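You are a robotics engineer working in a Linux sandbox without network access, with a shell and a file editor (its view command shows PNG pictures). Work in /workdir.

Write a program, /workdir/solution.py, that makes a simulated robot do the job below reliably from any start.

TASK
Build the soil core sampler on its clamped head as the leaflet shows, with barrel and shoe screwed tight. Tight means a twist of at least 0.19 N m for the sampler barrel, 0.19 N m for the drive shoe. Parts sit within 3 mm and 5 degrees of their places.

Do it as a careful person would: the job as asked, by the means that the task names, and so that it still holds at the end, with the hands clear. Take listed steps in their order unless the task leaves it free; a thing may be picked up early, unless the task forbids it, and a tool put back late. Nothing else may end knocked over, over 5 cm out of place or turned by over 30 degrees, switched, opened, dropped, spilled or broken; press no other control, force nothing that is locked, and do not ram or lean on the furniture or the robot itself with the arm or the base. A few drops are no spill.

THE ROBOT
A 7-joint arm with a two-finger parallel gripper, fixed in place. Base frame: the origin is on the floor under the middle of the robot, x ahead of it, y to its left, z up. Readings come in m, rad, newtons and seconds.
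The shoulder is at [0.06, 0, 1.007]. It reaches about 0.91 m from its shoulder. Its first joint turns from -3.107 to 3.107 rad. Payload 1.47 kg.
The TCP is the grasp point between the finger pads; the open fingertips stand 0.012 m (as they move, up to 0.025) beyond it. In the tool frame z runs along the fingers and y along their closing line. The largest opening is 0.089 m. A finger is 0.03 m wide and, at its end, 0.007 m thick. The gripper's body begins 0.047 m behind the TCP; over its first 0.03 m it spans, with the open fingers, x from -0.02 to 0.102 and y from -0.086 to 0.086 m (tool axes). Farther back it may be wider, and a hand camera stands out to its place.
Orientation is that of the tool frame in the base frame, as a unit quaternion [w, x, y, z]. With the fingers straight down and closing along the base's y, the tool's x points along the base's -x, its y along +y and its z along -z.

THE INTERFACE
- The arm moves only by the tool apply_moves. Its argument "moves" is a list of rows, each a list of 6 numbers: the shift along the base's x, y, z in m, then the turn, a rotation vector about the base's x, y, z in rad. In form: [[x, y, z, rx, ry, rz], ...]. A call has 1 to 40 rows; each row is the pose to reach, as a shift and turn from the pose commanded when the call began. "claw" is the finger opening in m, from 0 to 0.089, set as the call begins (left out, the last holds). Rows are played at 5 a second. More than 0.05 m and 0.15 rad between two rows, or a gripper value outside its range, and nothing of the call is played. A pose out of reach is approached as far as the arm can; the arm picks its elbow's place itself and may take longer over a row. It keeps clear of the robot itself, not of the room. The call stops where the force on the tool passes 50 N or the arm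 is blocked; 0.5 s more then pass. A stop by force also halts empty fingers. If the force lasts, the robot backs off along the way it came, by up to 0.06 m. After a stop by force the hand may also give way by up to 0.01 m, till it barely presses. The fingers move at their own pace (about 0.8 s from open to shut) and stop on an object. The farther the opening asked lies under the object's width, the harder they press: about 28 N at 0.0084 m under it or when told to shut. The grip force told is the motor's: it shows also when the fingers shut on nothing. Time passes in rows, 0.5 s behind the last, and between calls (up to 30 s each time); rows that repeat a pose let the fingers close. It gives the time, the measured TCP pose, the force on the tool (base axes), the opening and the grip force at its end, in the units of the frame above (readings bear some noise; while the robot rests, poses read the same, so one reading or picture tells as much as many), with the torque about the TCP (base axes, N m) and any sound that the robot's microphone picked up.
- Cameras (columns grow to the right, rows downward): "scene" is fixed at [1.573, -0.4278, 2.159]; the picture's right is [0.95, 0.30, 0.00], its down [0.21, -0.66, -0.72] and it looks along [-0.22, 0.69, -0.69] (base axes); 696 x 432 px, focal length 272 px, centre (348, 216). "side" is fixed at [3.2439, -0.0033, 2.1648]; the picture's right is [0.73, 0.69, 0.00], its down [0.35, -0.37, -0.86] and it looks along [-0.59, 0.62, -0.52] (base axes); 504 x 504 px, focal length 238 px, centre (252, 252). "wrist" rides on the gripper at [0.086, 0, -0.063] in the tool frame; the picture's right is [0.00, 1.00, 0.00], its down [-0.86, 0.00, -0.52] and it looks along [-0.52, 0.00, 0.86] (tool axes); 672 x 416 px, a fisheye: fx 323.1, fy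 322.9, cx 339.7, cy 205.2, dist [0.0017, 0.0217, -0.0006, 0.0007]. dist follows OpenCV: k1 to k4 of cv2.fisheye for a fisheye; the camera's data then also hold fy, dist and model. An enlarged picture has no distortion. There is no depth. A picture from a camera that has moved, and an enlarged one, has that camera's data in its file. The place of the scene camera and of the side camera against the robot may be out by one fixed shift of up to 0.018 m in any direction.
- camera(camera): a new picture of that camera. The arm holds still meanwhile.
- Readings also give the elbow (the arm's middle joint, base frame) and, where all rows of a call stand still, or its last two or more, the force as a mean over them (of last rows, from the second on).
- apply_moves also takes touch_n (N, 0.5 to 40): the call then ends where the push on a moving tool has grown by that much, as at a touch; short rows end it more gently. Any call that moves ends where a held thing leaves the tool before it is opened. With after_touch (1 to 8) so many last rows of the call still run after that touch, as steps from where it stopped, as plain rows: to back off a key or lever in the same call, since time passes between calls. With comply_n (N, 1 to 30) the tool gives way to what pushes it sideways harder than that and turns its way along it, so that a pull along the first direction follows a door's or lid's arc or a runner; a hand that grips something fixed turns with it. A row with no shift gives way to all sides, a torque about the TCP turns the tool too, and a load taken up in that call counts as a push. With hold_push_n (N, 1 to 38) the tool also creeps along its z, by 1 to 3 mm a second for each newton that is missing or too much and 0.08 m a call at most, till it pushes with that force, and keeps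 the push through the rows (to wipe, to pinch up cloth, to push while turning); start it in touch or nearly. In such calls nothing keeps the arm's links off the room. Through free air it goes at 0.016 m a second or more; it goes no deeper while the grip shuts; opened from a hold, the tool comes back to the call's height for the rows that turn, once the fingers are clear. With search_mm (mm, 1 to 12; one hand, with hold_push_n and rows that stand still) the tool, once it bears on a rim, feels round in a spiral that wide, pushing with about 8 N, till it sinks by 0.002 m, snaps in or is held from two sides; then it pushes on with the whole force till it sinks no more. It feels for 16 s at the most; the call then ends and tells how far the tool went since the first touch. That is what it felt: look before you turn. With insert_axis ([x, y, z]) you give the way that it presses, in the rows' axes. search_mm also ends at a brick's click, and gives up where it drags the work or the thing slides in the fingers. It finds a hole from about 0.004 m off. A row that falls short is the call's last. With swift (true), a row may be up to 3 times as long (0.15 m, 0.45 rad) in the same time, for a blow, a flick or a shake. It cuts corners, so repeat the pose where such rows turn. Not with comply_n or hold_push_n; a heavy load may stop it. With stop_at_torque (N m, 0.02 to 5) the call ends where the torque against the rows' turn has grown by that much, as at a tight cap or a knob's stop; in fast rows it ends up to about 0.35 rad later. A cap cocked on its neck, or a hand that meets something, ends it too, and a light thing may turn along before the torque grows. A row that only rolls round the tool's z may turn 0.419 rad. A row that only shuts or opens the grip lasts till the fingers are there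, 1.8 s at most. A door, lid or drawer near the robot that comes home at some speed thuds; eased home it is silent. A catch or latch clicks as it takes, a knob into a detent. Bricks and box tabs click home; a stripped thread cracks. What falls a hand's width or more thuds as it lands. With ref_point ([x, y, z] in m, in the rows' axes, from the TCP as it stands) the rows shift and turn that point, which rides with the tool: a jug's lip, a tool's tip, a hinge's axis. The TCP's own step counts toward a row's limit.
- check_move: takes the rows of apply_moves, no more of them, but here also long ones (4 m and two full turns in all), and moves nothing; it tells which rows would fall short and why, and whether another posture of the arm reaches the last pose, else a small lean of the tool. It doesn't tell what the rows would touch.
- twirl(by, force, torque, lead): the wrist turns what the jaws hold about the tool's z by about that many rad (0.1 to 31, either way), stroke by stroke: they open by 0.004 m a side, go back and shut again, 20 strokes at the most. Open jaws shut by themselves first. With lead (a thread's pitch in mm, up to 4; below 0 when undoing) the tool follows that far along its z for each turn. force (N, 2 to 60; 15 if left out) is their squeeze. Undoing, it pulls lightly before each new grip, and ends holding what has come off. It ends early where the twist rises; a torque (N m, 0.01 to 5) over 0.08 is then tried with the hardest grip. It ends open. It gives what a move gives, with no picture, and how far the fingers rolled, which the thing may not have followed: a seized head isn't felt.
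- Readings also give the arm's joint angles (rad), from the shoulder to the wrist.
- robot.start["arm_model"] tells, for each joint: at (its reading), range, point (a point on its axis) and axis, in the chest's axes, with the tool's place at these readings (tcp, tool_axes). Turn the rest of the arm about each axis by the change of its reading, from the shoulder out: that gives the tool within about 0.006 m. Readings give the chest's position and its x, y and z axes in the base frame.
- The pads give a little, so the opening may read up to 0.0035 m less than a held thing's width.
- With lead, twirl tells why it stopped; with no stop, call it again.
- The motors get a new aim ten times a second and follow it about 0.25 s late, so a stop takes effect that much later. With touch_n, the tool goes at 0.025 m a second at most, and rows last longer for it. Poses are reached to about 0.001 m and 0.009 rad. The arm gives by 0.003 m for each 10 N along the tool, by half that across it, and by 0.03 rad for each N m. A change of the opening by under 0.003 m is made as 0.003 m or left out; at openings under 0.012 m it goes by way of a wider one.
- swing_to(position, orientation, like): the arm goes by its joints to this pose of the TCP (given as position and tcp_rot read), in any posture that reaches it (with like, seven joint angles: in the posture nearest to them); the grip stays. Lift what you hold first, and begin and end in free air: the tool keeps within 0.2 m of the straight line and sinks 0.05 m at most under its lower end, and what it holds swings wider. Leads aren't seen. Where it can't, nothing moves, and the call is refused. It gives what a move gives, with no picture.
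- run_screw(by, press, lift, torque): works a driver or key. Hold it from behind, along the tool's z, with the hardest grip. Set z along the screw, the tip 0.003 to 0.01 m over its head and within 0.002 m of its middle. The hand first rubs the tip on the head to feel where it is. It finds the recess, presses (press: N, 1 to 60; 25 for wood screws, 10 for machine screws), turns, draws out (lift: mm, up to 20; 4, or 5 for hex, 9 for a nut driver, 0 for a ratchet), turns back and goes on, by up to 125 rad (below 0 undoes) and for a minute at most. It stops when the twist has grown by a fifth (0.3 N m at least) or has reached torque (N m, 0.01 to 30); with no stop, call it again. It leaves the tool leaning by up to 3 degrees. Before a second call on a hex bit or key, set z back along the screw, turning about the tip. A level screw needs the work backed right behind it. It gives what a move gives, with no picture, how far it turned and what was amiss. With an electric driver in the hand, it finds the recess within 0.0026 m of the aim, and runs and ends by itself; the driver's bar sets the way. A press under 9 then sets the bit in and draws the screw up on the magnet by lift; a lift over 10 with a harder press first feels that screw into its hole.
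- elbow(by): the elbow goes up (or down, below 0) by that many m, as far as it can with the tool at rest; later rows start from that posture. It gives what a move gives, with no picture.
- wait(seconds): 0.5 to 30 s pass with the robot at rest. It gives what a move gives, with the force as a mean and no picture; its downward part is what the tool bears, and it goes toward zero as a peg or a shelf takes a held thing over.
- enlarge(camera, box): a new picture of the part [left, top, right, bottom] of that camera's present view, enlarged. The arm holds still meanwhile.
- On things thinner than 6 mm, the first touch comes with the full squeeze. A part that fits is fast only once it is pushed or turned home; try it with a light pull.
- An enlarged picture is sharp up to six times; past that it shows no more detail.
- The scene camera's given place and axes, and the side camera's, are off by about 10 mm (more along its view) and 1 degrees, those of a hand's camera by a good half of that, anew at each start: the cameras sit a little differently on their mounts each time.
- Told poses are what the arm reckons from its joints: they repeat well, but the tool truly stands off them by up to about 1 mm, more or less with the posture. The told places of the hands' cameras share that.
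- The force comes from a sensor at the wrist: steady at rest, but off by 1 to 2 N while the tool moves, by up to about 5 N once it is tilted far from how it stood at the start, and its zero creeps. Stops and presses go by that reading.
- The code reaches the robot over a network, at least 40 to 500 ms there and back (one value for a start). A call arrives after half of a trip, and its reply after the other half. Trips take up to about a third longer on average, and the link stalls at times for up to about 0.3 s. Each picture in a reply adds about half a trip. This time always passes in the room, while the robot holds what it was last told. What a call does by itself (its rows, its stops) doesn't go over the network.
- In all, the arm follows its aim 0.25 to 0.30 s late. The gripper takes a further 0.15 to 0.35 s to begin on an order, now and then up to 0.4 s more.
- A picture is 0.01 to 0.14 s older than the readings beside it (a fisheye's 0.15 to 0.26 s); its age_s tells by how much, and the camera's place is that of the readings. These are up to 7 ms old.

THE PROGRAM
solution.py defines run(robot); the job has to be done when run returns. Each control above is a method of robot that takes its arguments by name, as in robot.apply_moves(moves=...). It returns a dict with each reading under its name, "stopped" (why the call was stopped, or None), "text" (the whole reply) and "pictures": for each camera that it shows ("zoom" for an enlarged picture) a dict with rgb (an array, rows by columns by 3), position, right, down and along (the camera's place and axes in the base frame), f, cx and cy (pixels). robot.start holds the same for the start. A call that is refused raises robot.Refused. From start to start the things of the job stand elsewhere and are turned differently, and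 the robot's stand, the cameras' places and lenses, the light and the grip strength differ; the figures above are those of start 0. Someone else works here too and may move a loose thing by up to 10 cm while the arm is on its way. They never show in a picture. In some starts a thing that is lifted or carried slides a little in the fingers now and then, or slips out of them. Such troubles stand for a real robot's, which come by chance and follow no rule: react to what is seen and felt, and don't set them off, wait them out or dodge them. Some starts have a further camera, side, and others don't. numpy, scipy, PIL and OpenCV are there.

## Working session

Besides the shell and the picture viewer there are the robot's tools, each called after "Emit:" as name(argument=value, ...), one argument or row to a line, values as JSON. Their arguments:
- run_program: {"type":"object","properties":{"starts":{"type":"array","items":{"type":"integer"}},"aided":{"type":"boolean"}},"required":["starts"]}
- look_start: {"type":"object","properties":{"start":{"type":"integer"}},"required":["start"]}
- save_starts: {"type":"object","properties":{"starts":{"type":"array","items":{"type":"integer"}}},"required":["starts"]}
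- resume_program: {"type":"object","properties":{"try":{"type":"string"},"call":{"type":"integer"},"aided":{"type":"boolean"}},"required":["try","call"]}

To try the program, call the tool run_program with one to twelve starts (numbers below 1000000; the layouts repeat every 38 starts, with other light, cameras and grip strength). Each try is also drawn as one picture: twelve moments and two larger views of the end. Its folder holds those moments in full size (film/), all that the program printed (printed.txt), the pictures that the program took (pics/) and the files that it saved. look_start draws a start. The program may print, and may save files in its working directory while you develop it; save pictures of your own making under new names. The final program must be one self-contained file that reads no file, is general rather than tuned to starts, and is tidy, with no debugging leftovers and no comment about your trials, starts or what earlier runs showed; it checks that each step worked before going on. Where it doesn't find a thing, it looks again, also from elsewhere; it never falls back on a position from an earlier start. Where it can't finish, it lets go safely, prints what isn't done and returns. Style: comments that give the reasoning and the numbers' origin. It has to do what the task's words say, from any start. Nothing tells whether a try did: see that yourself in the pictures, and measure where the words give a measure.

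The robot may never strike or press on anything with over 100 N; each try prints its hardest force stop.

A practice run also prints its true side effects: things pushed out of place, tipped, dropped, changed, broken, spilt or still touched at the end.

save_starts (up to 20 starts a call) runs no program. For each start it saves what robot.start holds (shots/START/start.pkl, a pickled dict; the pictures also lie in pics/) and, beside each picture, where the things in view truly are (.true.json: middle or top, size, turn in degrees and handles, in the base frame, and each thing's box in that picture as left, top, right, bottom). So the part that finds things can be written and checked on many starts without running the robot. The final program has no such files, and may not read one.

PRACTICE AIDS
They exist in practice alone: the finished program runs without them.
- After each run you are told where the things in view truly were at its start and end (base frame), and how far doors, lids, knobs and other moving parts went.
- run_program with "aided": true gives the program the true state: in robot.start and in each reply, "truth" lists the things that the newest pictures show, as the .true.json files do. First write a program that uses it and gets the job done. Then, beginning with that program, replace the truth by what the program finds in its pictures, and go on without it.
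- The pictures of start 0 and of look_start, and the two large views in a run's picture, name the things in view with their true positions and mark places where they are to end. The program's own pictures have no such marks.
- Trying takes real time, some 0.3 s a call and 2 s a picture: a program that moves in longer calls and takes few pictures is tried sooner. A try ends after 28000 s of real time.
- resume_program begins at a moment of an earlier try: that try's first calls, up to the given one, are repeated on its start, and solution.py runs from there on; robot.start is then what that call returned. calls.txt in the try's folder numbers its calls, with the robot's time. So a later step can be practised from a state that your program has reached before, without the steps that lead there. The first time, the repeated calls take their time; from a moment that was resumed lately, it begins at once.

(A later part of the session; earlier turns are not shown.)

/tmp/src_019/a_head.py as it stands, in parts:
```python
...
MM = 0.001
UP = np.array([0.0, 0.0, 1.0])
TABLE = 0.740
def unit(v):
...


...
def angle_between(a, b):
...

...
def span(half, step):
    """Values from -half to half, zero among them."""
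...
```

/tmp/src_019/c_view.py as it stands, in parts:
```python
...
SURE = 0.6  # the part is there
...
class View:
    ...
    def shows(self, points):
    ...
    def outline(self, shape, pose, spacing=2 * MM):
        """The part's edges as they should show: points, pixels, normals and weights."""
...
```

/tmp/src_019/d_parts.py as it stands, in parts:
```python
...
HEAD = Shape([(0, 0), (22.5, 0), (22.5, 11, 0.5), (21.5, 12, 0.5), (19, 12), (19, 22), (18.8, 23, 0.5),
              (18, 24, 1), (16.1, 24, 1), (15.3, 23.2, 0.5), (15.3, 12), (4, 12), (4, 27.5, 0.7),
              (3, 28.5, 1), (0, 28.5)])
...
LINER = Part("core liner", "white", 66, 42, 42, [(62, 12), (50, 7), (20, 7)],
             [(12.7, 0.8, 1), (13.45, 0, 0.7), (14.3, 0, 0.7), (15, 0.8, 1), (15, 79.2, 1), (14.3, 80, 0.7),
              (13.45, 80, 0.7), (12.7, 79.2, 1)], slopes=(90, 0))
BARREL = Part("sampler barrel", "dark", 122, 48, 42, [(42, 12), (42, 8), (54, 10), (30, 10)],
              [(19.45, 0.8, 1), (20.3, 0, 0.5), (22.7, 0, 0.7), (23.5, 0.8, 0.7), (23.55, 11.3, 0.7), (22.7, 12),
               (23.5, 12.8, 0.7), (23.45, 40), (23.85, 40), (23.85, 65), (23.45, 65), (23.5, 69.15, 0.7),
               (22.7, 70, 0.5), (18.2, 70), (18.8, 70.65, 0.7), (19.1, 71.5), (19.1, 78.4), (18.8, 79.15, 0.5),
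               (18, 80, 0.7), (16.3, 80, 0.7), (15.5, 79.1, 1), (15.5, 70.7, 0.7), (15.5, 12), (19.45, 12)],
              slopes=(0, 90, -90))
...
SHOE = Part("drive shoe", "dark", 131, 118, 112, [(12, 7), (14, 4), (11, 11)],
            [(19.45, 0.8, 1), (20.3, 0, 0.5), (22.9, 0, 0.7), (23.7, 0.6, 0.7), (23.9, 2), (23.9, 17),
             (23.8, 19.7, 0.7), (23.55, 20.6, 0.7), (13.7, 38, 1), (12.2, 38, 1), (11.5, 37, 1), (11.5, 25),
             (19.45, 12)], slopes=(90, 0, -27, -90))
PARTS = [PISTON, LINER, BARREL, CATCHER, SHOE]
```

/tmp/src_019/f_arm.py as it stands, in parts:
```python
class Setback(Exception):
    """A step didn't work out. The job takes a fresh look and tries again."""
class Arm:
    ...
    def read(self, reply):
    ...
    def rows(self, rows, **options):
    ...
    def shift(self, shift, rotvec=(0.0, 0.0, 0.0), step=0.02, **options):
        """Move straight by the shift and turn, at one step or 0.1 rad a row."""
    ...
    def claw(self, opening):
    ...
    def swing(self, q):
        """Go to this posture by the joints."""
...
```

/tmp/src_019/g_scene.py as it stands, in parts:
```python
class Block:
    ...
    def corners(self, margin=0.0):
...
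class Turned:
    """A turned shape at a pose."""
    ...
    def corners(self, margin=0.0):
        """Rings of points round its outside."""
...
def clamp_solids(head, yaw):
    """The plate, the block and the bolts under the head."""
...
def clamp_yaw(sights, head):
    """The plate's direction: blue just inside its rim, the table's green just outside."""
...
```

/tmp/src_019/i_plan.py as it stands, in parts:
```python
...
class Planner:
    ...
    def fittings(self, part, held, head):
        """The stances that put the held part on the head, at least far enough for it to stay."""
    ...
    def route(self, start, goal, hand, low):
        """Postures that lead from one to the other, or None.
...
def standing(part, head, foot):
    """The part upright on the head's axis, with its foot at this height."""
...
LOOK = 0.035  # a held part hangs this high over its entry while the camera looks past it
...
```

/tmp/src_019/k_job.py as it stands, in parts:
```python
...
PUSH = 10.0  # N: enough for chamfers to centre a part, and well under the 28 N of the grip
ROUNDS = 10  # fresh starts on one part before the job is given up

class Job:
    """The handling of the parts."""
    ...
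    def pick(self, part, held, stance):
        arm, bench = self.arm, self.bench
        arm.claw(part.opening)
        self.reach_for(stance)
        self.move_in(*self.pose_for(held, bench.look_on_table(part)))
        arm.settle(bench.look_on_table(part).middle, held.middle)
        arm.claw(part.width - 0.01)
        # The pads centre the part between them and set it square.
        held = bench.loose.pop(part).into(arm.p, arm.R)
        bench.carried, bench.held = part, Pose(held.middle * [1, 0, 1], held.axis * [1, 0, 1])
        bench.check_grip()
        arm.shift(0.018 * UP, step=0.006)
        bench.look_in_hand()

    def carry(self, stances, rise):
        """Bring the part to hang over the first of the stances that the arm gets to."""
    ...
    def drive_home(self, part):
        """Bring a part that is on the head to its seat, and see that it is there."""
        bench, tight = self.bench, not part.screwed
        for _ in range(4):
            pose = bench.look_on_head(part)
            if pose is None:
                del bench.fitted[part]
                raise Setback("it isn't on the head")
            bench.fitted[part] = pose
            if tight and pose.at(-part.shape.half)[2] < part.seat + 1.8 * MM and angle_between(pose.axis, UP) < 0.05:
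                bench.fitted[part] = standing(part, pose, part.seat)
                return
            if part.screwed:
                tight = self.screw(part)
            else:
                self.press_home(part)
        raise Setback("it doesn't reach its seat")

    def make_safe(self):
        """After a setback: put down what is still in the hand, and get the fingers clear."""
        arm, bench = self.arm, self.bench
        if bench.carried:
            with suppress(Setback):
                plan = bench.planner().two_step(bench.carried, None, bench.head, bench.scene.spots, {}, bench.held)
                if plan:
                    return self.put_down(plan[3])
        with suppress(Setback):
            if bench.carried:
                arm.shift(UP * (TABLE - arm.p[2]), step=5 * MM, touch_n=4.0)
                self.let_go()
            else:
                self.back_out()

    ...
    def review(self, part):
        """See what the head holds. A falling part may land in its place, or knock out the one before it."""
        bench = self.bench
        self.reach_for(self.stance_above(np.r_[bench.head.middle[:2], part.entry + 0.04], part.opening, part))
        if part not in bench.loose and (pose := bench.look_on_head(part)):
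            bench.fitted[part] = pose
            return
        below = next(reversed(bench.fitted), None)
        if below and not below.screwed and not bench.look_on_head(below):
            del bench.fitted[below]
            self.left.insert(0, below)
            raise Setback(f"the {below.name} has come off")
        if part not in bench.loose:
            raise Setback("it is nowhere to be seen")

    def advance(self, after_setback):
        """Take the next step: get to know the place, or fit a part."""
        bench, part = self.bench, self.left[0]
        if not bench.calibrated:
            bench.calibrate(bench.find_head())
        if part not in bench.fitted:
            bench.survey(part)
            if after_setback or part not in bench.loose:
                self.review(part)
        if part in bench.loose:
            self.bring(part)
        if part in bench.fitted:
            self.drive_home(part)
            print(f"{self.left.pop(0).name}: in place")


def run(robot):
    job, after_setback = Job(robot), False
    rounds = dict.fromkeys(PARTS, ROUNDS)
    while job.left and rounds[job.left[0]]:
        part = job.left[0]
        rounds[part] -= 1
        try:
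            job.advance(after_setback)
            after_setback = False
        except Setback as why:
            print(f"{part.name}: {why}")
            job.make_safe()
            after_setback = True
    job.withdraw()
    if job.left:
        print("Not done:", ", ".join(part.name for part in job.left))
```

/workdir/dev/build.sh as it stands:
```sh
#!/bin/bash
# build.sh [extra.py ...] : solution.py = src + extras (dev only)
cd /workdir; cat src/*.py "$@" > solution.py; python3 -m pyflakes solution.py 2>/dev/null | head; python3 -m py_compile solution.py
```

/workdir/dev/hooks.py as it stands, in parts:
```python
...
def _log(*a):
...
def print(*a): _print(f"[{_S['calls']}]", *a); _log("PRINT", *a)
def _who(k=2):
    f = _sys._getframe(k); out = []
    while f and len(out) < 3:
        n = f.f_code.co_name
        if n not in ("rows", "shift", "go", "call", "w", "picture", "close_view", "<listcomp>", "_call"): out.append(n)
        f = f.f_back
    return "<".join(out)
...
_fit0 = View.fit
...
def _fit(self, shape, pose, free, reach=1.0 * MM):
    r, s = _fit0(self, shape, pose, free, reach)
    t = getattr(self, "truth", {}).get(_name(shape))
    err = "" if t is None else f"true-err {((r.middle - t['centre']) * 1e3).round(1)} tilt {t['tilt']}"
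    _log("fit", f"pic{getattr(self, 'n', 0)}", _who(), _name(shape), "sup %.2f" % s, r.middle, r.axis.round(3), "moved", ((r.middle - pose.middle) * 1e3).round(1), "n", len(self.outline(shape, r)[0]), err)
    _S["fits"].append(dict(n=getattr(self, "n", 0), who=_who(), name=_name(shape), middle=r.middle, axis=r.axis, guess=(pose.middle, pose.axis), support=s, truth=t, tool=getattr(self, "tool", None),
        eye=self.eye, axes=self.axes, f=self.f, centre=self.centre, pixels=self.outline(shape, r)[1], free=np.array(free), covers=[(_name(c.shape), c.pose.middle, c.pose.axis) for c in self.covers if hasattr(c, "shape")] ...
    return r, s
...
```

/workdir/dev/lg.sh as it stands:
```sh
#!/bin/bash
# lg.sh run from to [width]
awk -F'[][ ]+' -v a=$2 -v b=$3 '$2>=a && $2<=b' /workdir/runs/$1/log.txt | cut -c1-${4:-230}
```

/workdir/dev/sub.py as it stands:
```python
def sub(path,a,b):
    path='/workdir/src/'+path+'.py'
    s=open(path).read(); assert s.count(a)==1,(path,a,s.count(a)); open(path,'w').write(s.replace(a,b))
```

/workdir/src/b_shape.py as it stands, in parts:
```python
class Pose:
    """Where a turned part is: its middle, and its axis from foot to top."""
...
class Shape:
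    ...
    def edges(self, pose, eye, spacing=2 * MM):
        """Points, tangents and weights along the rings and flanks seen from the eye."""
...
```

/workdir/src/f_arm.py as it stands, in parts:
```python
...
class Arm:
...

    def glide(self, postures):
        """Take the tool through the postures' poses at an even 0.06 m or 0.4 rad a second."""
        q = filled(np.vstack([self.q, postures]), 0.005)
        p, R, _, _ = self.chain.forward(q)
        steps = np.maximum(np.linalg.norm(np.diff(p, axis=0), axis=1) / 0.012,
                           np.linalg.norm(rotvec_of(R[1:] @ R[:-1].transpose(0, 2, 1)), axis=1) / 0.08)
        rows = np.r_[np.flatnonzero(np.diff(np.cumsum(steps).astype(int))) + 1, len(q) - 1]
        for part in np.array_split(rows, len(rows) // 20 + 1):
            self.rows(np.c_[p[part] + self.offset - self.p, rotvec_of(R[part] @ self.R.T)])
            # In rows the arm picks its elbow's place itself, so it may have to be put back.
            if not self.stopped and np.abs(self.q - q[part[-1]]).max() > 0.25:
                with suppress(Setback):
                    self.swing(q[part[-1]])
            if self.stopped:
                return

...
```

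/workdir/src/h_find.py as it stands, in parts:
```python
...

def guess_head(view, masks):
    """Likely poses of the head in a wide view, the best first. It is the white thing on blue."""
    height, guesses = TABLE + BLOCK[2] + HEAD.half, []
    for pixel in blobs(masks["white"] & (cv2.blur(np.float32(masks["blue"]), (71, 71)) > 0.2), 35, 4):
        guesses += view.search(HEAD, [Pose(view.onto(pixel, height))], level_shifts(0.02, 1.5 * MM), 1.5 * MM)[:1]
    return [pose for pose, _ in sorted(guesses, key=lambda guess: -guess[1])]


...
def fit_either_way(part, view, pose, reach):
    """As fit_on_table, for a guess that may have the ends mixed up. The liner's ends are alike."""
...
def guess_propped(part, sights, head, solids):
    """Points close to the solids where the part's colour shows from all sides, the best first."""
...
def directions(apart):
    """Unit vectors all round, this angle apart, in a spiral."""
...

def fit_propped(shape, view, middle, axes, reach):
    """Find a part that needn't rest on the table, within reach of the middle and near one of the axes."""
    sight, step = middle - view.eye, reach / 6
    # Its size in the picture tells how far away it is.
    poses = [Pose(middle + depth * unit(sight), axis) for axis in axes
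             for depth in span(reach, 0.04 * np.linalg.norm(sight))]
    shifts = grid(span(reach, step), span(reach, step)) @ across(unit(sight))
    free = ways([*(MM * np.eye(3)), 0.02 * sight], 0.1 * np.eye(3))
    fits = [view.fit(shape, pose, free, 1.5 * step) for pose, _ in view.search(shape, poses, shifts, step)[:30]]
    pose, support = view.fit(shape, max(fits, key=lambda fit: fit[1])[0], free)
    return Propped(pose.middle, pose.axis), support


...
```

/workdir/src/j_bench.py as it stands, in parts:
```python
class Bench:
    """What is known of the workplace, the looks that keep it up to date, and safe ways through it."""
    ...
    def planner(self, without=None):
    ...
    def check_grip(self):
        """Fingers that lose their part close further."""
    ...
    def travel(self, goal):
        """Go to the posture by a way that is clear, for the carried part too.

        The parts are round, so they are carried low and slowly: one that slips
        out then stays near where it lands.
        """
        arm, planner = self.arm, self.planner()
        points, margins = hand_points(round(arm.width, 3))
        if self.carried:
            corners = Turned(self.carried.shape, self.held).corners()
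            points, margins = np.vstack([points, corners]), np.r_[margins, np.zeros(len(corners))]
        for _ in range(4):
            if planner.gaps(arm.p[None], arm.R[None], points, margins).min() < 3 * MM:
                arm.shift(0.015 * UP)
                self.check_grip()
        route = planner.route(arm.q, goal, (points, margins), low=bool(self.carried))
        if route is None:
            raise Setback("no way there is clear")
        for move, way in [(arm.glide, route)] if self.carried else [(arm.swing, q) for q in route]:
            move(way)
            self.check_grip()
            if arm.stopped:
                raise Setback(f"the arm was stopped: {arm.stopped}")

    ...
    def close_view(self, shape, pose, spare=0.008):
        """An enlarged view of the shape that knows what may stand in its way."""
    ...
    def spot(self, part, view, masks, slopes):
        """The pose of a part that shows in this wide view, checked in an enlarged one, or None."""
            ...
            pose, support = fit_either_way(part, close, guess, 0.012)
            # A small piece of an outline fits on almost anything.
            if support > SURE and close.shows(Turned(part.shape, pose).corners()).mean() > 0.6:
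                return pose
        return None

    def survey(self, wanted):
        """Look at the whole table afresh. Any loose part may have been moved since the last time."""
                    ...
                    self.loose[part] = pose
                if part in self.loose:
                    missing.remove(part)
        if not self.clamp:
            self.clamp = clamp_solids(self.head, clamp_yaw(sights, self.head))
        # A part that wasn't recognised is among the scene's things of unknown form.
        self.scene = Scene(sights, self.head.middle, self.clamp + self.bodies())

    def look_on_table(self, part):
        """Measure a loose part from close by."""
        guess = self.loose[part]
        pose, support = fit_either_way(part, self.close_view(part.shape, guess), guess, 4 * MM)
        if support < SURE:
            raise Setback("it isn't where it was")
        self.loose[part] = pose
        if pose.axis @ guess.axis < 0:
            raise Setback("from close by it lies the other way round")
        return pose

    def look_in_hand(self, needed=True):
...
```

View /tmp/m.png

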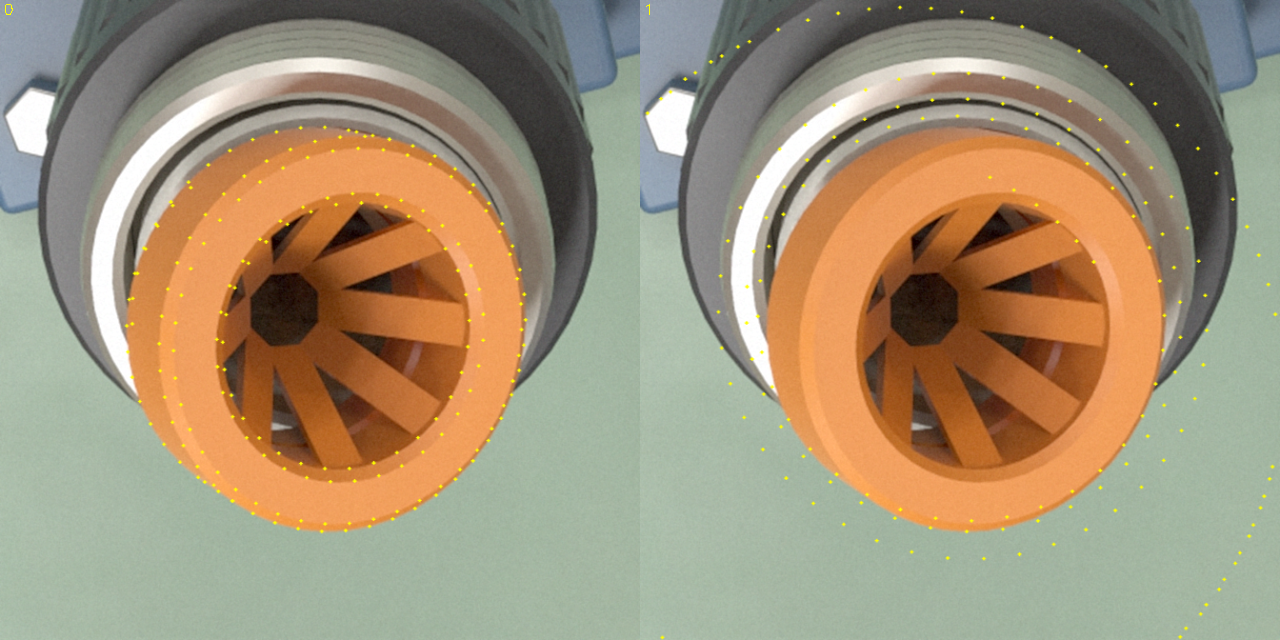

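```bash
cd /workdir && python3 - <<'E'
exec(open('dev/sub.py').read())
sub('h_find','''def fit_propped(shape, view, middle, axes, reach):
    """Find a part that needn't rest on the table, within reach of the middle and near one of the axes."""
    sight, step = middle - view.eye, reach / 6
    # Its size in the picture tells how far away it is.
    poses = [Pose(middle + depth * unit(sight), axis) for axis in axes
             for depth in span(reach, 0.04 * np.linalg.norm(sight))]
''','''def fit_propped(shape, view, guess, reach, tilt):
    """Find a part that needn't rest on the table, known to within reach and the angle tilt."""
    sight, step = guess.middle - view.eye, reach / 6
    axes = [guess.axis] + [axis for axis in directions(5 * MM / shape.reach) if angle_between(axis, guess.axis) < tilt]
    # Its size in the picture tells how far away it is.
    poses = [Pose(guess.middle + depth * unit(sight), axis) for axis in axes
             for depth in span(reach, 0.05 * np.linalg.norm(sight))]
''')
sub('j_bench','''    def survey(self, wanted):''','''    def spot_propped(self, part, sights):
        """Look for a fallen part on top of what is built, then wherever its colour shows by the clamp."""
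        solids = self.clamp + [Turned(HEAD, self.head)] + [Turned(p.shape, pose) for p, pose in self.fitted.items()]
        middles = [standing(part, self.head, (part.entry + part.rest) / 2).middle]
        for middle in middles + list(islice(guess_propped(part, sights, self.head, solids), 2)):
            view = self.close_view(part.shape, Pose(middle), 0.016)
            pose, support = fit_propped(part.shape, view, Pose(middle), 0.012, np.pi / 2 if part is LINER else np.pi)
            # With more freedom to move, a wrong guess fits better too.
            if support > SURE + 0.08 and mostly_shown(view, part.shape, pose):
                on_axis = np.linalg.norm((pose.middle - self.head.middle)[:2]) < 3 * MM
                (self.fitted if on_axis and angle_between(pose.axis, UP) < 0.06 else self.loose)[part] = pose
                return True
        return False

    def survey(self, wanted):''')
sub('j_bench','''            # A small piece of an outline fits on almost anything.
            if support > SURE and close.shows(Turned(part.shape, pose).corners()).mean() > 0.6:
''','''            if support > SURE and mostly_shown(close, part.shape, pose):
''')
sub('h_find','''def guess_head(view, masks):''','''def mostly_shown(view, shape, pose):
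    """Whether enough of the part is in view to judge by: a small piece of an outline fits on almost anything."""
    return len(view.outline(shape, pose)[0]) > 0.5 * len(shape.edges(pose, view.eye)[0])


def guess_head(view, masks):''')
sub('j_bench','''                if part in self.loose:
                    missing.remove(part)
        if not self.clamp:
            self.clamp = clamp_solids(self.head, clamp_yaw(sights, self.head))
''','''                if part in self.loose:
                    missing.remove(part)
            if i == 2 and not self.clamp:
                self.clamp = clamp_solids(self.head, clamp_yaw(sights, self.head))
            if i in (3, 4, 5) and wanted in missing and self.spot_propped(wanted, sights[:3]):
                missing.remove(wanted)
''')
sub('j_bench','''    def look_on_table(self, part):
        """Measure a loose part from close by."""
        guess = self.loose[part]
        pose, support = fit_either_way(part, self.close_view(part.shape, guess), guess, 4 * MM)
        if support < SURE:
            raise Setback("it isn't where it was")
        self.loose[part] = pose
        if pose.axis @ guess.axis < 0:
            raise Setback("from close by it lies the other way round")
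        return pose
''','''    def forget(self, part):
        """Drop a pose that has proved wrong. Its place counts as taken until the next survey."""
        self.scene.solids.append(Turned(part.shape, self.loose.pop(part, None) or self.fitted.pop(part)))

    def look_at_loose(self, part):
        """Measure a loose part from close by."""
        guess = self.loose[part]
        view = self.close_view(part.shape, guess)
        pose, support = (guess, 0.0) if isinstance(guess, Propped) else fit_either_way(part, view, guess, 4 * MM)
        if support < SURE:
            pose, support = fit_propped(part.shape, view, guess, 6 * MM, 0.25)
        if support < SURE:
            self.forget(part)
            raise Setback("it isn't where it was")
        self.loose[part] = pose
        if angle_between(pose.axis, guess.axis) > 0.2:
            raise Setback("from close by it lies another way")
        return pose
''')
s=open('src/k_job.py').read().replace('look_on_table','look_at_loose'); open('src/k_job.py','w').write(s)
sub('k_job','''                del bench.fitted[part]
                raise Setback("it isn't on the head")
''','''                break
''')
sub('k_job','''        raise Setback("it doesn't reach its seat")
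''','''        bench.forget(part)
        raise Setback("it isn't in its seat")
''')
sub('k_job','''        if part not in bench.fitted:
            bench.survey(part)
            if after_setback or part not in bench.loose:
                self.review(part)
''','''        if part not in bench.fitted:
            bench.survey(part)
        pose = bench.loose.get(part)
        if part not in bench.fitted and (not pose or after_setback and not isinstance(pose, Propped)):
            self.review(part)
''')
sub('k_job','''            del bench.fitted[below]
''','''            bench.forget(below)
''')
sub('k_job','''    job, after_setback = Job(robot), False
    rounds = dict.fromkeys(PARTS, ROUNDS)
    while job.left and rounds[job.left[0]]:
        part = job.left[0]
        rounds[part] -= 1
        try:
            job.advance(after_setback)
            after_setback = False
        except Setback as why:
            print(f"{part.name}: {why}")
            job.make_safe()
            after_setback = True
''','''    job, trouble = Job(robot), None
    rounds = dict.fromkeys(PARTS, ROUNDS)
    while job.left and rounds[job.left[0]] > 0:
        part = job.left[0]
        rounds[part] -= 1
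        try:
            job.advance(after_setback=bool(trouble))
            trouble = None
        except Setback as why:
            print(f"{part.name}: {why}")
            job.make_safe()
            # The same trouble twice running is less likely to go away.
            rounds[part] -= 2 * (str(why) == trouble)
            trouble = str(why)
''')
sub('k_job','ROUNDS = 10','ROUNDS = 12')
sub('j_bench','''        for move, way in [(arm.glide, route)] if self.carried else [(arm.swing, q) for q in route]:
            move(way)
            self.check_grip()
''','''        for leg in [route] if self.carried else route[:, None]:
            if self.carried or not arm.try_swing(leg[0]):
                arm.glide(leg)
            self.check_grip()
''')
sub('f_arm','''    def glide(self, postures):''','''    def try_swing(self, q):
        """As swing, but False if the robot finds no way there."""
        with suppress(Setback):
            return bool(self.swing(q))
        return False

    def glide(self, postures):''')
sub('f_arm','''                with suppress(Setback):
                    self.swing(q[part[-1]])
''','''                self.try_swing(q[part[-1]])
''')
E
cat > dev/drops.py <<'E'


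# ---------------- practice only: let each part go once on its way to the head ----------------
_put_on0 = Job.put_on; _dropped = set()
def _put_on(self):
    arm, bench, part = self.arm, self.bench, self.bench.carried
    rng = _S.setdefault("rng", np.random.default_rng(int(abs(bench.head.middle[:2].sum() + arm.mount.sum()) * 1e7)))
    if part in _dropped or part in _SPARE: return _put_on0(self)
    _dropped.add(part)
    start = arm.p.copy()
    self.carry(bench.planner().fittings(part, bench.held, bench.head), part.entry + LOOK - part.stays)
    d = rng.uniform(0, 0.008) if rng.random() < 0.5 or part in (BARREL, SHOE) else rng.uniform(0.008, 0.05)
    arm.shift(d * unit((start - arm.p) * [1, 1, 0]) - UP * rng.uniform(0, 0.02))
    arm.claw(part.opening); bench.carried = None; arm.rows(np.zeros((6, 6)))
    t = _S["truth"].get(part.name); _log("DROP", d)
    raise Setback(f"DROP {d * 1e3:.0f}")
Job.put_on = _put_on
_SPARE = ()
_survey1 = Bench.survey
def _survey(self, wanted):
    _survey1(self, wanted)
    t = _S["truth"].get(wanted.name); pose = self.loose.get(wanted) or self.fitted.get(wanted)
    if wanted in _dropped and t:
        print("  true", ((t["centre"] - self.head.middle * [1, 1, 0] - TABLE * UP) * 1e3).round().tolist(), "tilt", t["tilt"], "found",
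              pose and (type(pose).__name__, wanted in self.fitted, ((pose.middle - t["centre"]) * 1e3).round(1).tolist(), round(np.degrees(angle_between(pose.axis, UP)))))
Bench.survey = _survey
E
sed -i 's/"picture", "close_view", "<listcomp>", "_call")/"picture", "close_view", "<listcomp>", "_call", "try_swing", "swing")/' dev/hooks.py
python3 - <<'E'
s=open('/workdir/dev/hooks.py').read()
s=s.replace('''    r, s = _fit0(self, shape, pose, free, reach)
''','''    r, s = _fit0(self, shape, pose, free, reach)
    if _who().startswith("fit_propped") and reach != 1.0 * MM: return r, s
''')
open('/workdir/dev/hooks.py','w').write(s)
E
dev/build.sh dev/hooks.py dev/drops.py
```

```text
(no output)
```

Emit:
run_program(
  starts=[74,75,76,77,78,79],
  aided=true,
)

```text
start 74: the program ran to its end; ended at 751 s after 406 calls; force stops 0; side effects: corer catcher on the floor; picture: runs/020_start74/film.png
truly, at the start (base frame, m): ejector piston middle [0.524, 0.317, 0.752], turned 157.0 degrees; core liner middle [0.596, 0.224, 0.78], turned 136.0 degrees; core catcher middle [0.555, 0.401, 0.748], turned 47.0 degrees; sampler barrel middle [0.795, 0.201, 0.763], turned 133.0 degrees; drive shoe middle [0.639, 0.119, 0.759], turned 30.0 degrees
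truly, at the end (base frame, m): ejector piston middle [0.626, 0.265, 0.794], turned 151.0 degrees; core liner middle [0.626, 0.265, 0.822], turned 12.0 degrees; core catcher middle [-0.278, 0.858, 0.015], turned 14.0 degrees; sampler barrel middle [0.626, 0.265, 0.822], turned -151.0 degrees; drive shoe middle [0.639, 0.119, 0.759], turned 30.0 degrees
[69] ejector piston: DROP 34
[82]   true [-150.0, 101.0, 12.0] tilt 0 found ('Pose', False, [-1.3, 0.6, 0.1], 0)
[115] ejector piston: in place
[141] core liner: DROP 6
[158]   true [-57.0, -81.0, 15.0] tilt 90 found ('Pose', False, [-1.5, 1.1, -0.0], 90)
[186] core liner: in place
[202] sampler barrel: it isn't where it was
[235] sampler barrel: DROP 4
[260]   true [8.0, -2.0, 142.0] tilt 14 found ('Propped', False, [-2.0, 1.2, -0.2], 14)
[301] sampler barrel: in place
[328] core catcher: DROP 46
[343]   true [-902.0, 592.0, -725.0] tilt 90 found ('Propped', False, [902.5, -592.0, 840.8], 176)
[343] core catcher: the fingers can't get at it
[358]   true [-902.0, 592.0, -725.0] tilt 90 found ('Propped', False, [901.2, -592.7, 839.1], 172)
[358] core catcher: the fingers can't get at it
[373]   true [-902.0, 592.0, -725.0] tilt 90 found ('Propped', False, [902.3, -592.1, 841.4], 176)
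[373] core catcher: the fingers can't get at it
[388]   true [-902.0, 592.0, -725.0] tilt 90 found ('Propped', False, [901.3, -592.3, 839.1], 173)
[388] core catcher: the fingers can't get at it
[403]   true [-902.0, 592.0, -725.0] tilt 90 found ('Propped', False, [901.9, -592.0, 840.1], 176)
[403] core catcher: the fingers can't get at it
[406] Not done: core catcher, drive shoe
t=751.1 calls=406 pics=127 cpu=229

start 75: the program ran to its end; ended at 464 s after 232 calls; force stops 0; side effects: corer liner on the floor; picture: runs/020_start75/film.png
truly, at the start (base frame, m): ejector piston middle [0.574, 0.358, 0.752], turned 147.0 degrees; core liner middle [0.548, 0.211, 0.78], turned 120.0 degrees; core catcher middle [0.543, 0.135, 0.748], turned -79.0 degrees; sampler barrel middle [0.769, 0.199, 0.763], turned -51.0 degrees; drive shoe middle [0.633, 0.165, 0.759], turned 91.0 degrees
truly, at the end (base frame, m): ejector piston middle [0.52, 0.3, 0.794], turned -94.0 degrees; core catcher middle [0.543, 0.135, 0.748], turned -79.0 degrees; sampler barrel middle [0.769, 0.199, 0.763], turned -51.0 degrees; drive shoe middle [0.633, 0.165, 0.759], turned 91.0 degrees
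[69] ejector piston: DROP 4
[81]   true [82.0, 127.0, 12.0] tilt 0 found ('Pose', False, [0.3, -1.9, -0.7], 0)
[112] ejector piston: in place
[138] core liner: DROP 12
[152]   true [-200.0, -317.0, -725.0] tilt 90 found ('Propped', False, [204.9, 321.0, 804.0], 14)
[156] core liner: it isn't where it was
[170]   true [-200.0, -317.0, -725.0] tilt 90 found ('Propped', False, [204.8, 321.2, 804.5], 14)
[174] core liner: it isn't where it was
[189]   true [-200.0, -317.0, -725.0] tilt 90 found ('Propped', False, [205.0, 322.0, 805.0], 13)
[193] core liner: it isn't where it was
[207]   true [-200.0, -317.0, -725.0] tilt 90 found ('Propped', False, [205.1, 322.0, 804.6], 13)
[211] core liner: it isn't where it was
[225]   true [-200.0, -317.0, -725.0] tilt 90 found ('Propped', False, [204.9, 321.1, 804.2], 14)
[229] core liner: it isn't where it was
[232] Not done: core liner, sampler barrel, core catcher, drive shoe
t=464.1 calls=232 pics=74 cpu=113

start 76: the program ran to its end; ended at 624 s after 365 calls; force stops 0; side effects: corer liner on the floor; picture: runs/020_start76/film.png
truly, at the start (base frame, m): ejector piston middle [0.547, 0.386, 0.752], turned 26.0 degrees; core liner middle [0.55, 0.27, 0.78], turned 27.0 degrees; core catcher middle [0.733, 0.19, 0.748], turned 134.0 degrees; sampler barrel middle [0.747, 0.333, 0.763], turned 19.0 degrees; drive shoe middle [0.695, 0.104, 0.759], turned 132.0 degrees
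truly, at the end (base frame, m): ejector piston middle [0.626, 0.266, 0.794], turned -56.0 degrees; core liner middle [0.455, -0.089, 0.015], turned 43.0 degrees; core catcher middle [0.733, 0.19, 0.748], turned 134.0 degrees; sampler barrel middle [0.747, 0.333, 0.763], turned 19.0 degrees; drive shoe middle [0.695, 0.104, 0.759], turned 132.0 degrees
[65] ejector piston: DROP 7
[79]   true [-107.0, 170.0, 12.0] tilt 180 found ('Pose', False, [-0.5, 0.8, -0.5], 180)
[112]   true [-161.0, 61.0, 12.0] tilt 90 found ('Pose', False, [0.8, -0.5, 1.1], 90)
[144] ejector piston: it isn't in its seat
[161]   true [-51.0, 92.0, 12.0] tilt 0 found ('Pose', False, [-0.8, 0.4, -0.2], 0)
[190] ejector piston: in place
[217] core liner: DROP 27
[232]   true [-171.0, -355.0, -725.0] tilt 90 found ('Propped', False, [174.3, 358.8, 800.8], 14)
[235] core liner: it isn't where it was
[250]   true [-171.0, -355.0, -725.0] tilt 90 found ('Propped', False, [174.4, 358.8, 800.7], 14)
[253] core liner: it isn't where it was
[268]   true [-171.0, -355.0, -725.0] tilt 90 found ('Propped', False, [176.5, 360.1, 806.4], 12)
[272] core liner: it isn't where it was
[319]   true [-171.0, -355.0, -725.0] tilt 90 found None
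[324] core liner: it is nowhere to be seen
[339]   true [-171.0, -355.0, -725.0] tilt 90 found ('Propped', False, [178.6, 357.6, 805.6], 10)
[343] core liner: it isn't where it was
[359]   true [-171.0, -355.0, -725.0] tilt 90 found ('Propped', False, [176.8, 355.8, 806.1], 13)
[362] core liner: it isn't where it was
[365] Not done: core liner, sampler barrel, core catcher, drive shoe
t=623.8 calls=365 pics=123 cpu=179

start 77: the program ran to its end; ended at 194 s after 137 calls; force stops 0; side effects: none; picture: runs/020_start77/film.png
truly, at the start (base frame, m): ejector piston middle [0.619, 0.224, 0.752], turned 3.0 degrees; core liner middle [0.501, 0.3, 0.78], turned -12.0 degrees; core catcher middle [0.491, 0.384, 0.748], turned 179.0 degrees; sampler barrel middle [0.446, 0.197, 0.763], turned 169.0 degrees; drive shoe middle [0.742, 0.038, 0.759], turned -100.0 degrees
truly, at the end (base frame, m): ejector piston middle [0.508, 0.246, 0.752], turned 69.0 degrees; core liner middle [0.501, 0.3, 0.78], turned -12.0 degrees; core catcher middle [0.491, 0.384, 0.748], turned 179.0 degrees; sampler barrel middle [0.446, 0.197, 0.763], turned 169.0 degrees; drive shoe middle [0.742, 0.038, 0.759], turned -100.0 degrees; leaflet middle [0.776, 0.392, 0.873], turned -58.0 degrees
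[64] ejector piston: DROP 2
[86]   true [-47.0, 52.0, 12.0] tilt 90 found ('Propped', False, [-2.4, 0.2, -4.3], 88)
[86] ejector piston: the fingers can't get at it
[98]   true [-47.0, 52.0, 12.0] tilt 90 found ('Propped', False, [-2.4, 0.2, -4.3], 88)
[98] ejector piston: the fingers can't get at it
[110]   true [-47.0, 52.0, 12.0] tilt 90 found ('Propped', False, [-2.4, 0.2, -4.3], 88)
[110] ejector piston: the fingers can't get at it
[122]   true [-47.0, 52.0, 12.0] tilt 90 found ('Propped', False, [-2.4, 0.2, -4.3], 88)
[122] ejector piston: the fingers can't get at it
[134]   true [-47.0, 52.0, 12.0] tilt 90 found ('Propped', False, [-2.4, 0.2, -4.3], 88)
[134] ejector piston: the fingers can't get at it
[137] Not done: ejector piston, core liner, sampler barrel, core catcher, drive shoe
t=193.6 calls=137 pics=54 cpu=28

start 78: the program ran to its end; ended at 598 s after 317 calls; force stops 0; side effects: corer liner on the floor; picture: runs/020_start78/film.png
truly, at the start (base frame, m): ejector piston middle [0.423, 0.356, 0.752], turned -44.0 degrees; core liner middle [0.385, 0.432, 0.78], turned 88.0 degrees; core catcher middle [0.524, 0.367, 0.748], turned -74.0 degrees; sampler barrel middle [0.672, 0.214, 0.763], turned -159.0 degrees; drive shoe middle [0.401, 0.233, 0.759], turned 174.0 degrees
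truly, at the end (base frame, m): ejector piston middle [0.52, 0.3, 0.794], turned -104.0 degrees; core liner middle [0.518, 0.063, 0.015], turned -159.0 degrees; core catcher middle [0.592, 0.373, 0.748], turned 14.0 degrees; sampler barrel middle [0.672, 0.214, 0.763], turned -159.0 degrees; drive shoe middle [0.401, 0.233, 0.759], turned 174.0 degrees
[56] ejector piston: it isn't where it was
[85] ejector piston: DROP 38
[103]   true [-12.0, 296.0, 12.0] tilt 90 found ('Pose', False, [0.6, -0.7, 0.3], 90)
[126] ejector piston: it has left the fingers
[159]   true [-81.0, 192.0, 12.0] tilt 90 found ('Pose', False, [0.6, -1.6, 0.1], 90)
[194] ejector piston: in place
[221] core liner: DROP 24
[235]   true [-2.0, -236.0, -725.0] tilt 90 found ('Propped', False, [4.6, 240.0, 801.0], 15)
[239] core liner: it isn't where it was
[255]   true [-2.0, -236.0, -725.0] tilt 90 found ('Propped', False, [8.1, 238.2, 805.9], 13)
[259] core liner: it isn't where it was
[273]   true [-2.0, -236.0, -725.0] tilt 90 found ('Propped', False, [6.3, 242.2, 806.9], 12)
[277] core liner: it isn't where it was
[291]   true [-2.0, -236.0, -725.0] tilt 90 found ('Propped', False, [6.0, 242.3, 806.4], 12)
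[295] core liner: it isn't where it was
[310]   true [-2.0, -236.0, -725.0] tilt 90 found ('Propped', False, [6.2, 241.9, 806.2], 13)
[314] core liner: it isn't where it was
[317] Not done: core liner, sampler barrel, core catcher, drive shoe
t=598.0 calls=317 pics=107 cpu=140

start 79: the program ran to its end; ended at 757 s after 396 calls; force stops 0; side effects: none; picture: runs/020_start79/film.png
truly, at the start (base frame, m): ejector piston middle [0.629, 0.226, 0.752], turned -40.0 degrees; core liner middle [0.501, 0.184, 0.78], turned 67.0 degrees; core catcher middle [0.484, 0.252, 0.748], turned -21.0 degrees; sampler barrel middle [0.648, 0.291, 0.763], turned 130.0 degrees; drive shoe middle [0.518, 0.417, 0.759], turned -28.0 degrees
truly, at the end (base frame, m): core liner middle [0.52, 0.3, 0.822], turned -126.0 degrees; core catcher middle [0.52, 0.3, 0.863], turned -41.0 degrees; sampler barrel middle [0.52, 0.301, 0.822], turned -80.0 degrees; drive shoe middle [0.52, 0.301, 0.871], turned -65.0 degrees
[68] ejector piston: DROP 5
[83]   true [-2.0, 8.0, 63.0] tilt 44 found ('Propped', False, [0.6, 0.1, 1.2], 44)
[107] ejector piston: in place
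[132] core liner: DROP 13
[152]   true [30.0, -113.0, 15.0] tilt 90 found ('Pose', False, [0.7, 0.4, 0.9], 90)
[181] core liner: in place
[209] sampler barrel: DROP 2
[234]   true [15.0, 0.0, 143.0] tilt 20 found ('Propped', False, [0.8, -0.0, 0.7], 20)
[269] sampler barrel: in place
[300] core catcher: DROP 4
[314]   true [-3.0, -1.0, 128.0] tilt 38 found ('Propped', False, [1.3, 0.0, 0.0], 38)
[340] core catcher: in place
[364] drive shoe: DROP 8
[379]   true [-1.0, 0.0, 137.0] tilt 0 found ('Propped', True, [-0.1, -0.7, 0.4], 0)
[394] drive shoe: in place
t=756.9 calls=396 pics=132 cpu=144
```

```bash
cd /workdir && dev/lg.sh 020_start76 112 146 235 | grep -v "travel<survey" | grep -v "direct " | grep -v "settle<" | awk '!/fit pic/ || c[$4 $5]++<2' | head -50; echo ----; dev/lg.sh 020_start77 64 86 190 | grep "fit pic" | awk 'c[$5]++<2' | head -24
```

```text
[112  166.2] survey {'barrel': [0.747, 0.333, 0.763], 'liner': [0.549, 0.271, 0.781], 'piston': [0.466, 0.327, 0.753], 'catcher': [0.732, 0.19, 0.748], 'shoe': [0.695, 0.105, 0.759]} cpu 1.1
[112  166.2] PRINT   true [-161.0, 61.0, 12.0] tilt 90 found ('Pose', False, [0.8, -0.5, 1.1], 90)
[113  169.9] apply claw<pick<bring {'n': 2, 'd': [0.0, 0.0, 0.0, 0.0, 0.0, 0.0], 'claw': 0.0388} p [0.6605, 0.2825, 1.0515] F [-0.1, -0.8, -0.5] T [0.14, -0.03, 0.04] w 0.0391
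[114  171.5] swing travel<travel_to<reach_for {} p [0.574, 0.2853, 0.9678] F [0.4, -1.0, -0.4] T [0.17, 0.04, 0.09] w 0.0391 q [0.367, 0.077, 0.175, 2.276, 0.387, 0.084, -0.291]
[115  173.1] swing travel<travel_to<reach_for {} p [0.4876, 0.288, 0.883] F [0.2, -1.1, -0.6] T [0.2, 0.0, 0.11] w 0.0391 q [0.546, 0.168, 0.077, 2.667, 0.082, -0.562, 0.082]
[116  174.9] swing travel<travel_to<reach_for {} p [0.4023, 0.2896, 0.7988] F [0.3, -1.5, -0.6] T [0.21, 0.0, 0.18] w 0.0391 q [0.803, 0.66, 0.08, 2.754, 0.33, -1.319, 0.047]
[117  174.9] fit pic39 locate<fit_on_table<fit_either_way ejector piston sup 0.97 [0.4649 0.3268 0.7523] [-0.869 -0.496  0.003] moved [-0.1  0.3 -0.2] n 124 true-err [-0.1 -0.2  0.3] tilt 90
[117  174.9] fit pic39 locate<fit_on_table<fit_either_way ejector piston sup 0.47 [0.466  0.3274 0.7524] [ 0.868  0.496 -0.007] moved [ 0.2  0.1 -0. ] n 141 true-err [1.  0.4 0.4] tilt 90
[118  176.3] apply move_in<pick<bring {'n': 1, 'd': [7.8, 5.5, -6.3, -2.1, 3.7, -8.9]} p [0.4097, 0.2956, 0.7924] F [0.1, -1.6, -0.8] T [0.22, -0.05, 0.17] w 0.0391
[119  179.1] apply move_in<pick<bring {'n': 10, 'd': [36.4, 20.1, -24.1, -1.6, 4.0, 2.1], 'touch_n': 4.0} p [0.446, 0.3154, 0.7683] F [0.1, -1.6, -0.8] T [0.22, -0.04, 0.17] w 0.0391
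[120  179.1] fit pic40 locate<fit_on_table<fit_either_way ejector piston sup 0.86 [0.4647 0.3269 0.7524] [-0.868 -0.497  0.002] moved [-0.2  0.1 -0. ] n 120 true-err [-0.3 -0.1  0.4] tilt 90
[120  179.1] fit pic40 locate<fit_on_table<fit_either_way ejector piston sup 0.41 [0.4658 0.3275 0.7524] [ 0.869  0.495 -0.006] moved [ 0.1 -0.1 -0.1] n 139 true-err [0.8 0.5 0.4] tilt 90
[121  181.3] apply claw<pick<bring {'n': 2, 'd': [0.0, 0.0, 0.0, 0.0, 0.0, 0.0], 'claw': 0.014800000000000002} p [0.4462, 0.3153, 0.7684] F [0.3, -1.5, -0.8] T [0.21, -0.03, 0.17] w 0.0249
[122  182.7] apply pick<bring<advance {'n': 3, 'd': [0.0, 0.0, 18.0, 0.0, 0.0, 0.0]} p [0.4467, 0.3156, 0.7866] F [0.1, -1.8, -0.8] T [0.23, -0.02, 0.2] w 0.0249
[123  182.7] fit pic41 look_in_hand<pick<bring ejector piston sup 0.82 [0.465  0.3268 0.7702] [-0.868 -0.496  0.   ] moved [-0.1  0.3  0.1] n 106 true-err [-1.  -0.2  0.2] tilt 90
[123  182.7] look_in_hand slant 30.4 mid [-3.1 -0.3 26.5] cpu 0.1
[124  188.3] apply glide<travel<travel_to {'n': 20, 'd': [66.4, -22.0, 109.5, 212.1, 618.9, -507.8]} p [0.5125, 0.2942, 0.8959] F [0.0, -1.0, -0.9] T [0.17, -0.03, 0.06] w 0.0249
[125  188.3] REFUSED swing_to glide<travel<travel_to swing_to was refused: it found no way there; nothing moved
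[126  191.7] apply glide<travel<travel_to {'n': 19, 'd': [121.0, -42.1, -29.1, 295.0, 1025.4, -682.4]} p [0.5914, 0.2662, 0.8963] F [-0.1, 0.7, -0.2] T [-0.06, -0.02, -0.03] w 0.0249 out of reach, approached as far as the arm can: row 
[127  191.7] REFUSED swing_to glide<travel<travel_to swing_to was refused: it found no way there; nothing moved
[128  191.7] fit pic42 look_in_hand<put_on<_put_on ejector piston sup 0.87 [0.5902 0.2774 0.8733] [-0.345  0.038  0.938] moved [ 0.1 -0.1  0.1] n 105 true-err [0.2 1.4 1.3] tilt 21
[128  191.7] look_in_hand slant 30.1 mid [-3.  -0.4 26.4] cpu 0.1
[129  191.7] fit pic43 look_at_stack<put_on<_put_on head sup 0.92 [0.6255 0.2664 0.7843] [0. 0. 1.] moved [-0.3  0.2  0.1] n 344 
[130  193.4] apply line_up<put_on<_put_on {'n': 8, 'd': [43.3, -11.9, -61.2, 39.0, 352.2, 0.0]} p [0.5917, 0.2657, 0.897] F [-0.1, 0.7, -0.2] T [-0.07, -0.02, -0.02] w 0.0249 out of reach, approached as far as the arm can: row 1 (row 1
[137  200.9] fit pic44 look_in_hand<line_up<put_on ejector piston sup 0.84 [0.6073 0.2694 0.8294] [-0.361  0.034  0.932] moved [-0.   0.1 -0. ] n 106 true-err [0.3 1.4 0.4] tilt 22
[137  200.9] look_in_hand slant 30.1 mid [-3.  -0.4 26.5] cpu 0.1
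[138  204.8] apply put_on<_put_on<bring {'n': 19, 'd': [-0.0, -0.0, -37.3, 0.0, 0.0, 0.0], 'touch_n': 4.0} p [0.6074, 0.2567, 0.8301] F [-0.2, 0.5, -0.1] T [-0.05, -0.03, -0.03] w 0.0249 stopped in row 15: the force on the tool changed
[139  207.2] apply push_on<put_on<_put_on {'n': 8, 'd': [0.0, 0.0, 0.0, 0.0, 0.0, 0.0], 'hold_push_n': 10.0, 'insert_axis': [0.0, 0.0, -1.0]} p [0.6074, 0.2569, 0.83] F [-3.7, -1.3, 9.9] T [-0.01, 0.1, 0.01] w 0.0249
[140  207.2] fit pic45 look_in_hand<push_on<put_on ejector piston sup 0.89 [0.6063 0.2693 0.8064] [-0.37   0.045  0.928] moved [-0.1  0.1 -0.1] n 106 true-err [-0.7  1.3  0.4] tilt 22
[140  207.2] look_in_hand slant 31.2 mid [-3.2 -0.4 26.6] cpu 0.1
[141  208.4] apply let_go<put_on<_put_on {'n': 1, 'd': [0.0, 0.0, 2.4, 0.0, 0.0, 0.0]} p [0.6073, 0.2569, 0.83] F [-1.8, -0.2, 6.3] T [0.03, 0.06, 0.01] w 0.0249
[142  210.4] apply claw<let_go<put_on {'n': 2, 'd': [0.0, 0.0, 0.0, 0.0, 0.0, 0.0], 'claw': 0.0388} p [0.6072, 0.2567, 0.83] F [-0.2, 0.5, -0.2] T [-0.03, -0.03, -0.02] w 0.0389
[143  212.1] apply back_out<let_go<put_on {'n': 5, 'd': [-1.2, -21.6, 56.0, 0.0, 0.0, 0.0]} p [0.6061, 0.2363, 0.8816] F [-0.2, 0.5, -0.2] T [-0.03, -0.03, -0.02] w 0.0389
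[144  212.1] fit pic46 locate<look_on_head<drive_home ejector piston sup 0.04 [0.6263 0.2668 0.7956] [-0.002 -0.003  1.   ] moved [-0.1 -0.1 -0.2] n 103 true-err [ 51.3 -91.2  43.6] tilt 0
[144  212.1] PRINT ejector piston: it isn't in its seat
[145  214.3] apply back_out<make_safe<run {'n': 5, 'd': [-1.3, -21.7, 55.9, 0.0, 0.0, 0.0]} p [0.6038, 0.2129, 0.9377] F [-0.2, 0.7, -0.2] T [-0.05, -0.03, -0.03] w 0.0389
----
[ 70   98.8] fit pic27 locate<fit_on_table<fit_either_way drive shoe sup 0.22 [0.5061 0.2997 0.7588] [-0. -0.  1.] moved [ 0.   0.  -0.2] n 278 true-err [-235.9  261.7   -0.2] tilt 0
[ 70   98.8] fit pic27 locate<fit_on_table<fit_either_way drive shoe sup 0.20 [0.5056 0.298  0.7591] [-0.  0.  1.] moved [ 0.4 -0.1  0.1] n 278 true-err [-236.4  260.     0.1] tilt 0
[ 71   98.8] fit pic28 locate<fit_on_table<fit_either_way ejector piston sup 0.25 [0.508  0.2457 0.7519] [0.    0.002 1.   ] moved [ 0.4  0.3 -0.1] n 126 true-err [-0.  -0.3 -0.1] tilt 90
[ 71   98.8] fit pic28 locate<fit_on_table<fit_either_way ejector piston sup 0.21 [0.509  0.2484 0.7519] [-0.002  0.001  1.   ] moved [-0.2 -0.2 -0.1] n 126 true-err [ 1.   2.4 -0.1] tilt 90
[ 72   98.8] fit pic29 locate<fit_on_table<fit_either_way ejector piston sup 0.00 [0.6348 0.6227 0.752 ] [0. 0. 1.] moved [0. 0. 0.] n 0 true-err [126.8 376.7   0. ] tilt 90
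[ 72   98.8] fit pic29 locate<fit_on_table<fit_either_way ejector piston sup 0.00 [0.6348 0.6227 0.752 ] [-0. -0. -1.] moved [0. 0. 0.] n 0 true-err [126.8 376.7   0. ] tilt 90
[ 76  105.1] fit pic31 locate<fit_on_table<fit_either_way ejector piston sup 0.23 [0.5057 0.2418 0.7519] [ 0.    -0.001  1.   ] moved [ 0.   0.2 -0.1] n 130 true-err [-2.3 -4.2 -0.1] tilt 90
[ 76  105.1] fit pic31 locate<fit_on_table<fit_either_way ejector piston sup 0.17 [0.5062 0.2433 0.7519] [-0.  0.  1.] moved [-0.2  0.1 -0.1] n 130 true-err [-1.8 -2.7 -0.1] tilt 90
[ 80  109.7] fit pic33 locate<fit_on_table<fit_either_way ejector piston sup 0.30 [0.5131 0.2436 0.752 ] [0.001 0.004 1.   ] moved [ 0.3 -0.1  0. ] n 118 true-err [ 5.1 -2.4  0. ] tilt 90
[ 80  109.7] fit pic33 locate<fit_on_table<fit_either_way ejector piston sup 0.35 [0.5072 0.2459 0.752 ] [0.002 0.002 1.   ] moved [ 0.  -0.2 -0. ] n 126 true-err [-0.8 -0.1 -0. ] tilt 90
[ 83  112.1] fit pic35 locate<fit_on_table<fit_either_way ejector piston sup 0.56 [0.5121 0.2445 0.7525] [-0.345 -0.938  0.012] moved [ 0.1 -0.4  0.1] n 147 true-err [ 4.1 -1.5  0.5] tilt 90
[ 83  112.1] fit pic35 locate<fit_on_table<fit_either_way ejector piston sup 0.54 [0.5095 0.2455 0.7524] [-0.35  -0.937  0.012] moved [-0.1 -0.2  0. ] n 147 true-err [ 1.5 -0.5  0.4] tilt 90
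[ 84  112.1] fit pic36 locate<fit_on_table<fit_either_way ejector piston sup 0.32 [0.5132 0.2437 0.752 ] [0.001 0.004 1.   ] moved [ 0.  -0.5  0. ] n 117 true-err [ 5.2 -2.3  0. ] tilt 90
[ 84  112.1] fit pic36 locate<fit_on_table<fit_either_way ejector piston sup 0.32 [0.5072 0.2459 0.752 ] [0.002 0.002 1.   ] moved [ 0.4 -0.6 -0. ] n 126 true-err [-0.8 -0.1 -0. ] tilt 90
[ 85  112.1] fit pic37 fit_propped<spot_propped<survey ejector piston sup 0.55 [0.5634 0.1962 0.8077] [ 0.157 -0.057  0.986] moved [-0.1  0.  -0.7] n 122 true-err [ 55.4 -49.8  55.7] tilt 90
[ 86  112.1] fit pic38 fit_propped<spot_propped<survey ejector piston sup 0.80 [0.5056 0.2462 0.7477] [-0.933  0.357  0.039] moved [ 0.3 -0.1  0.5] n 147 true-err [-2.4  0.2 -4.3] tilt 90
```

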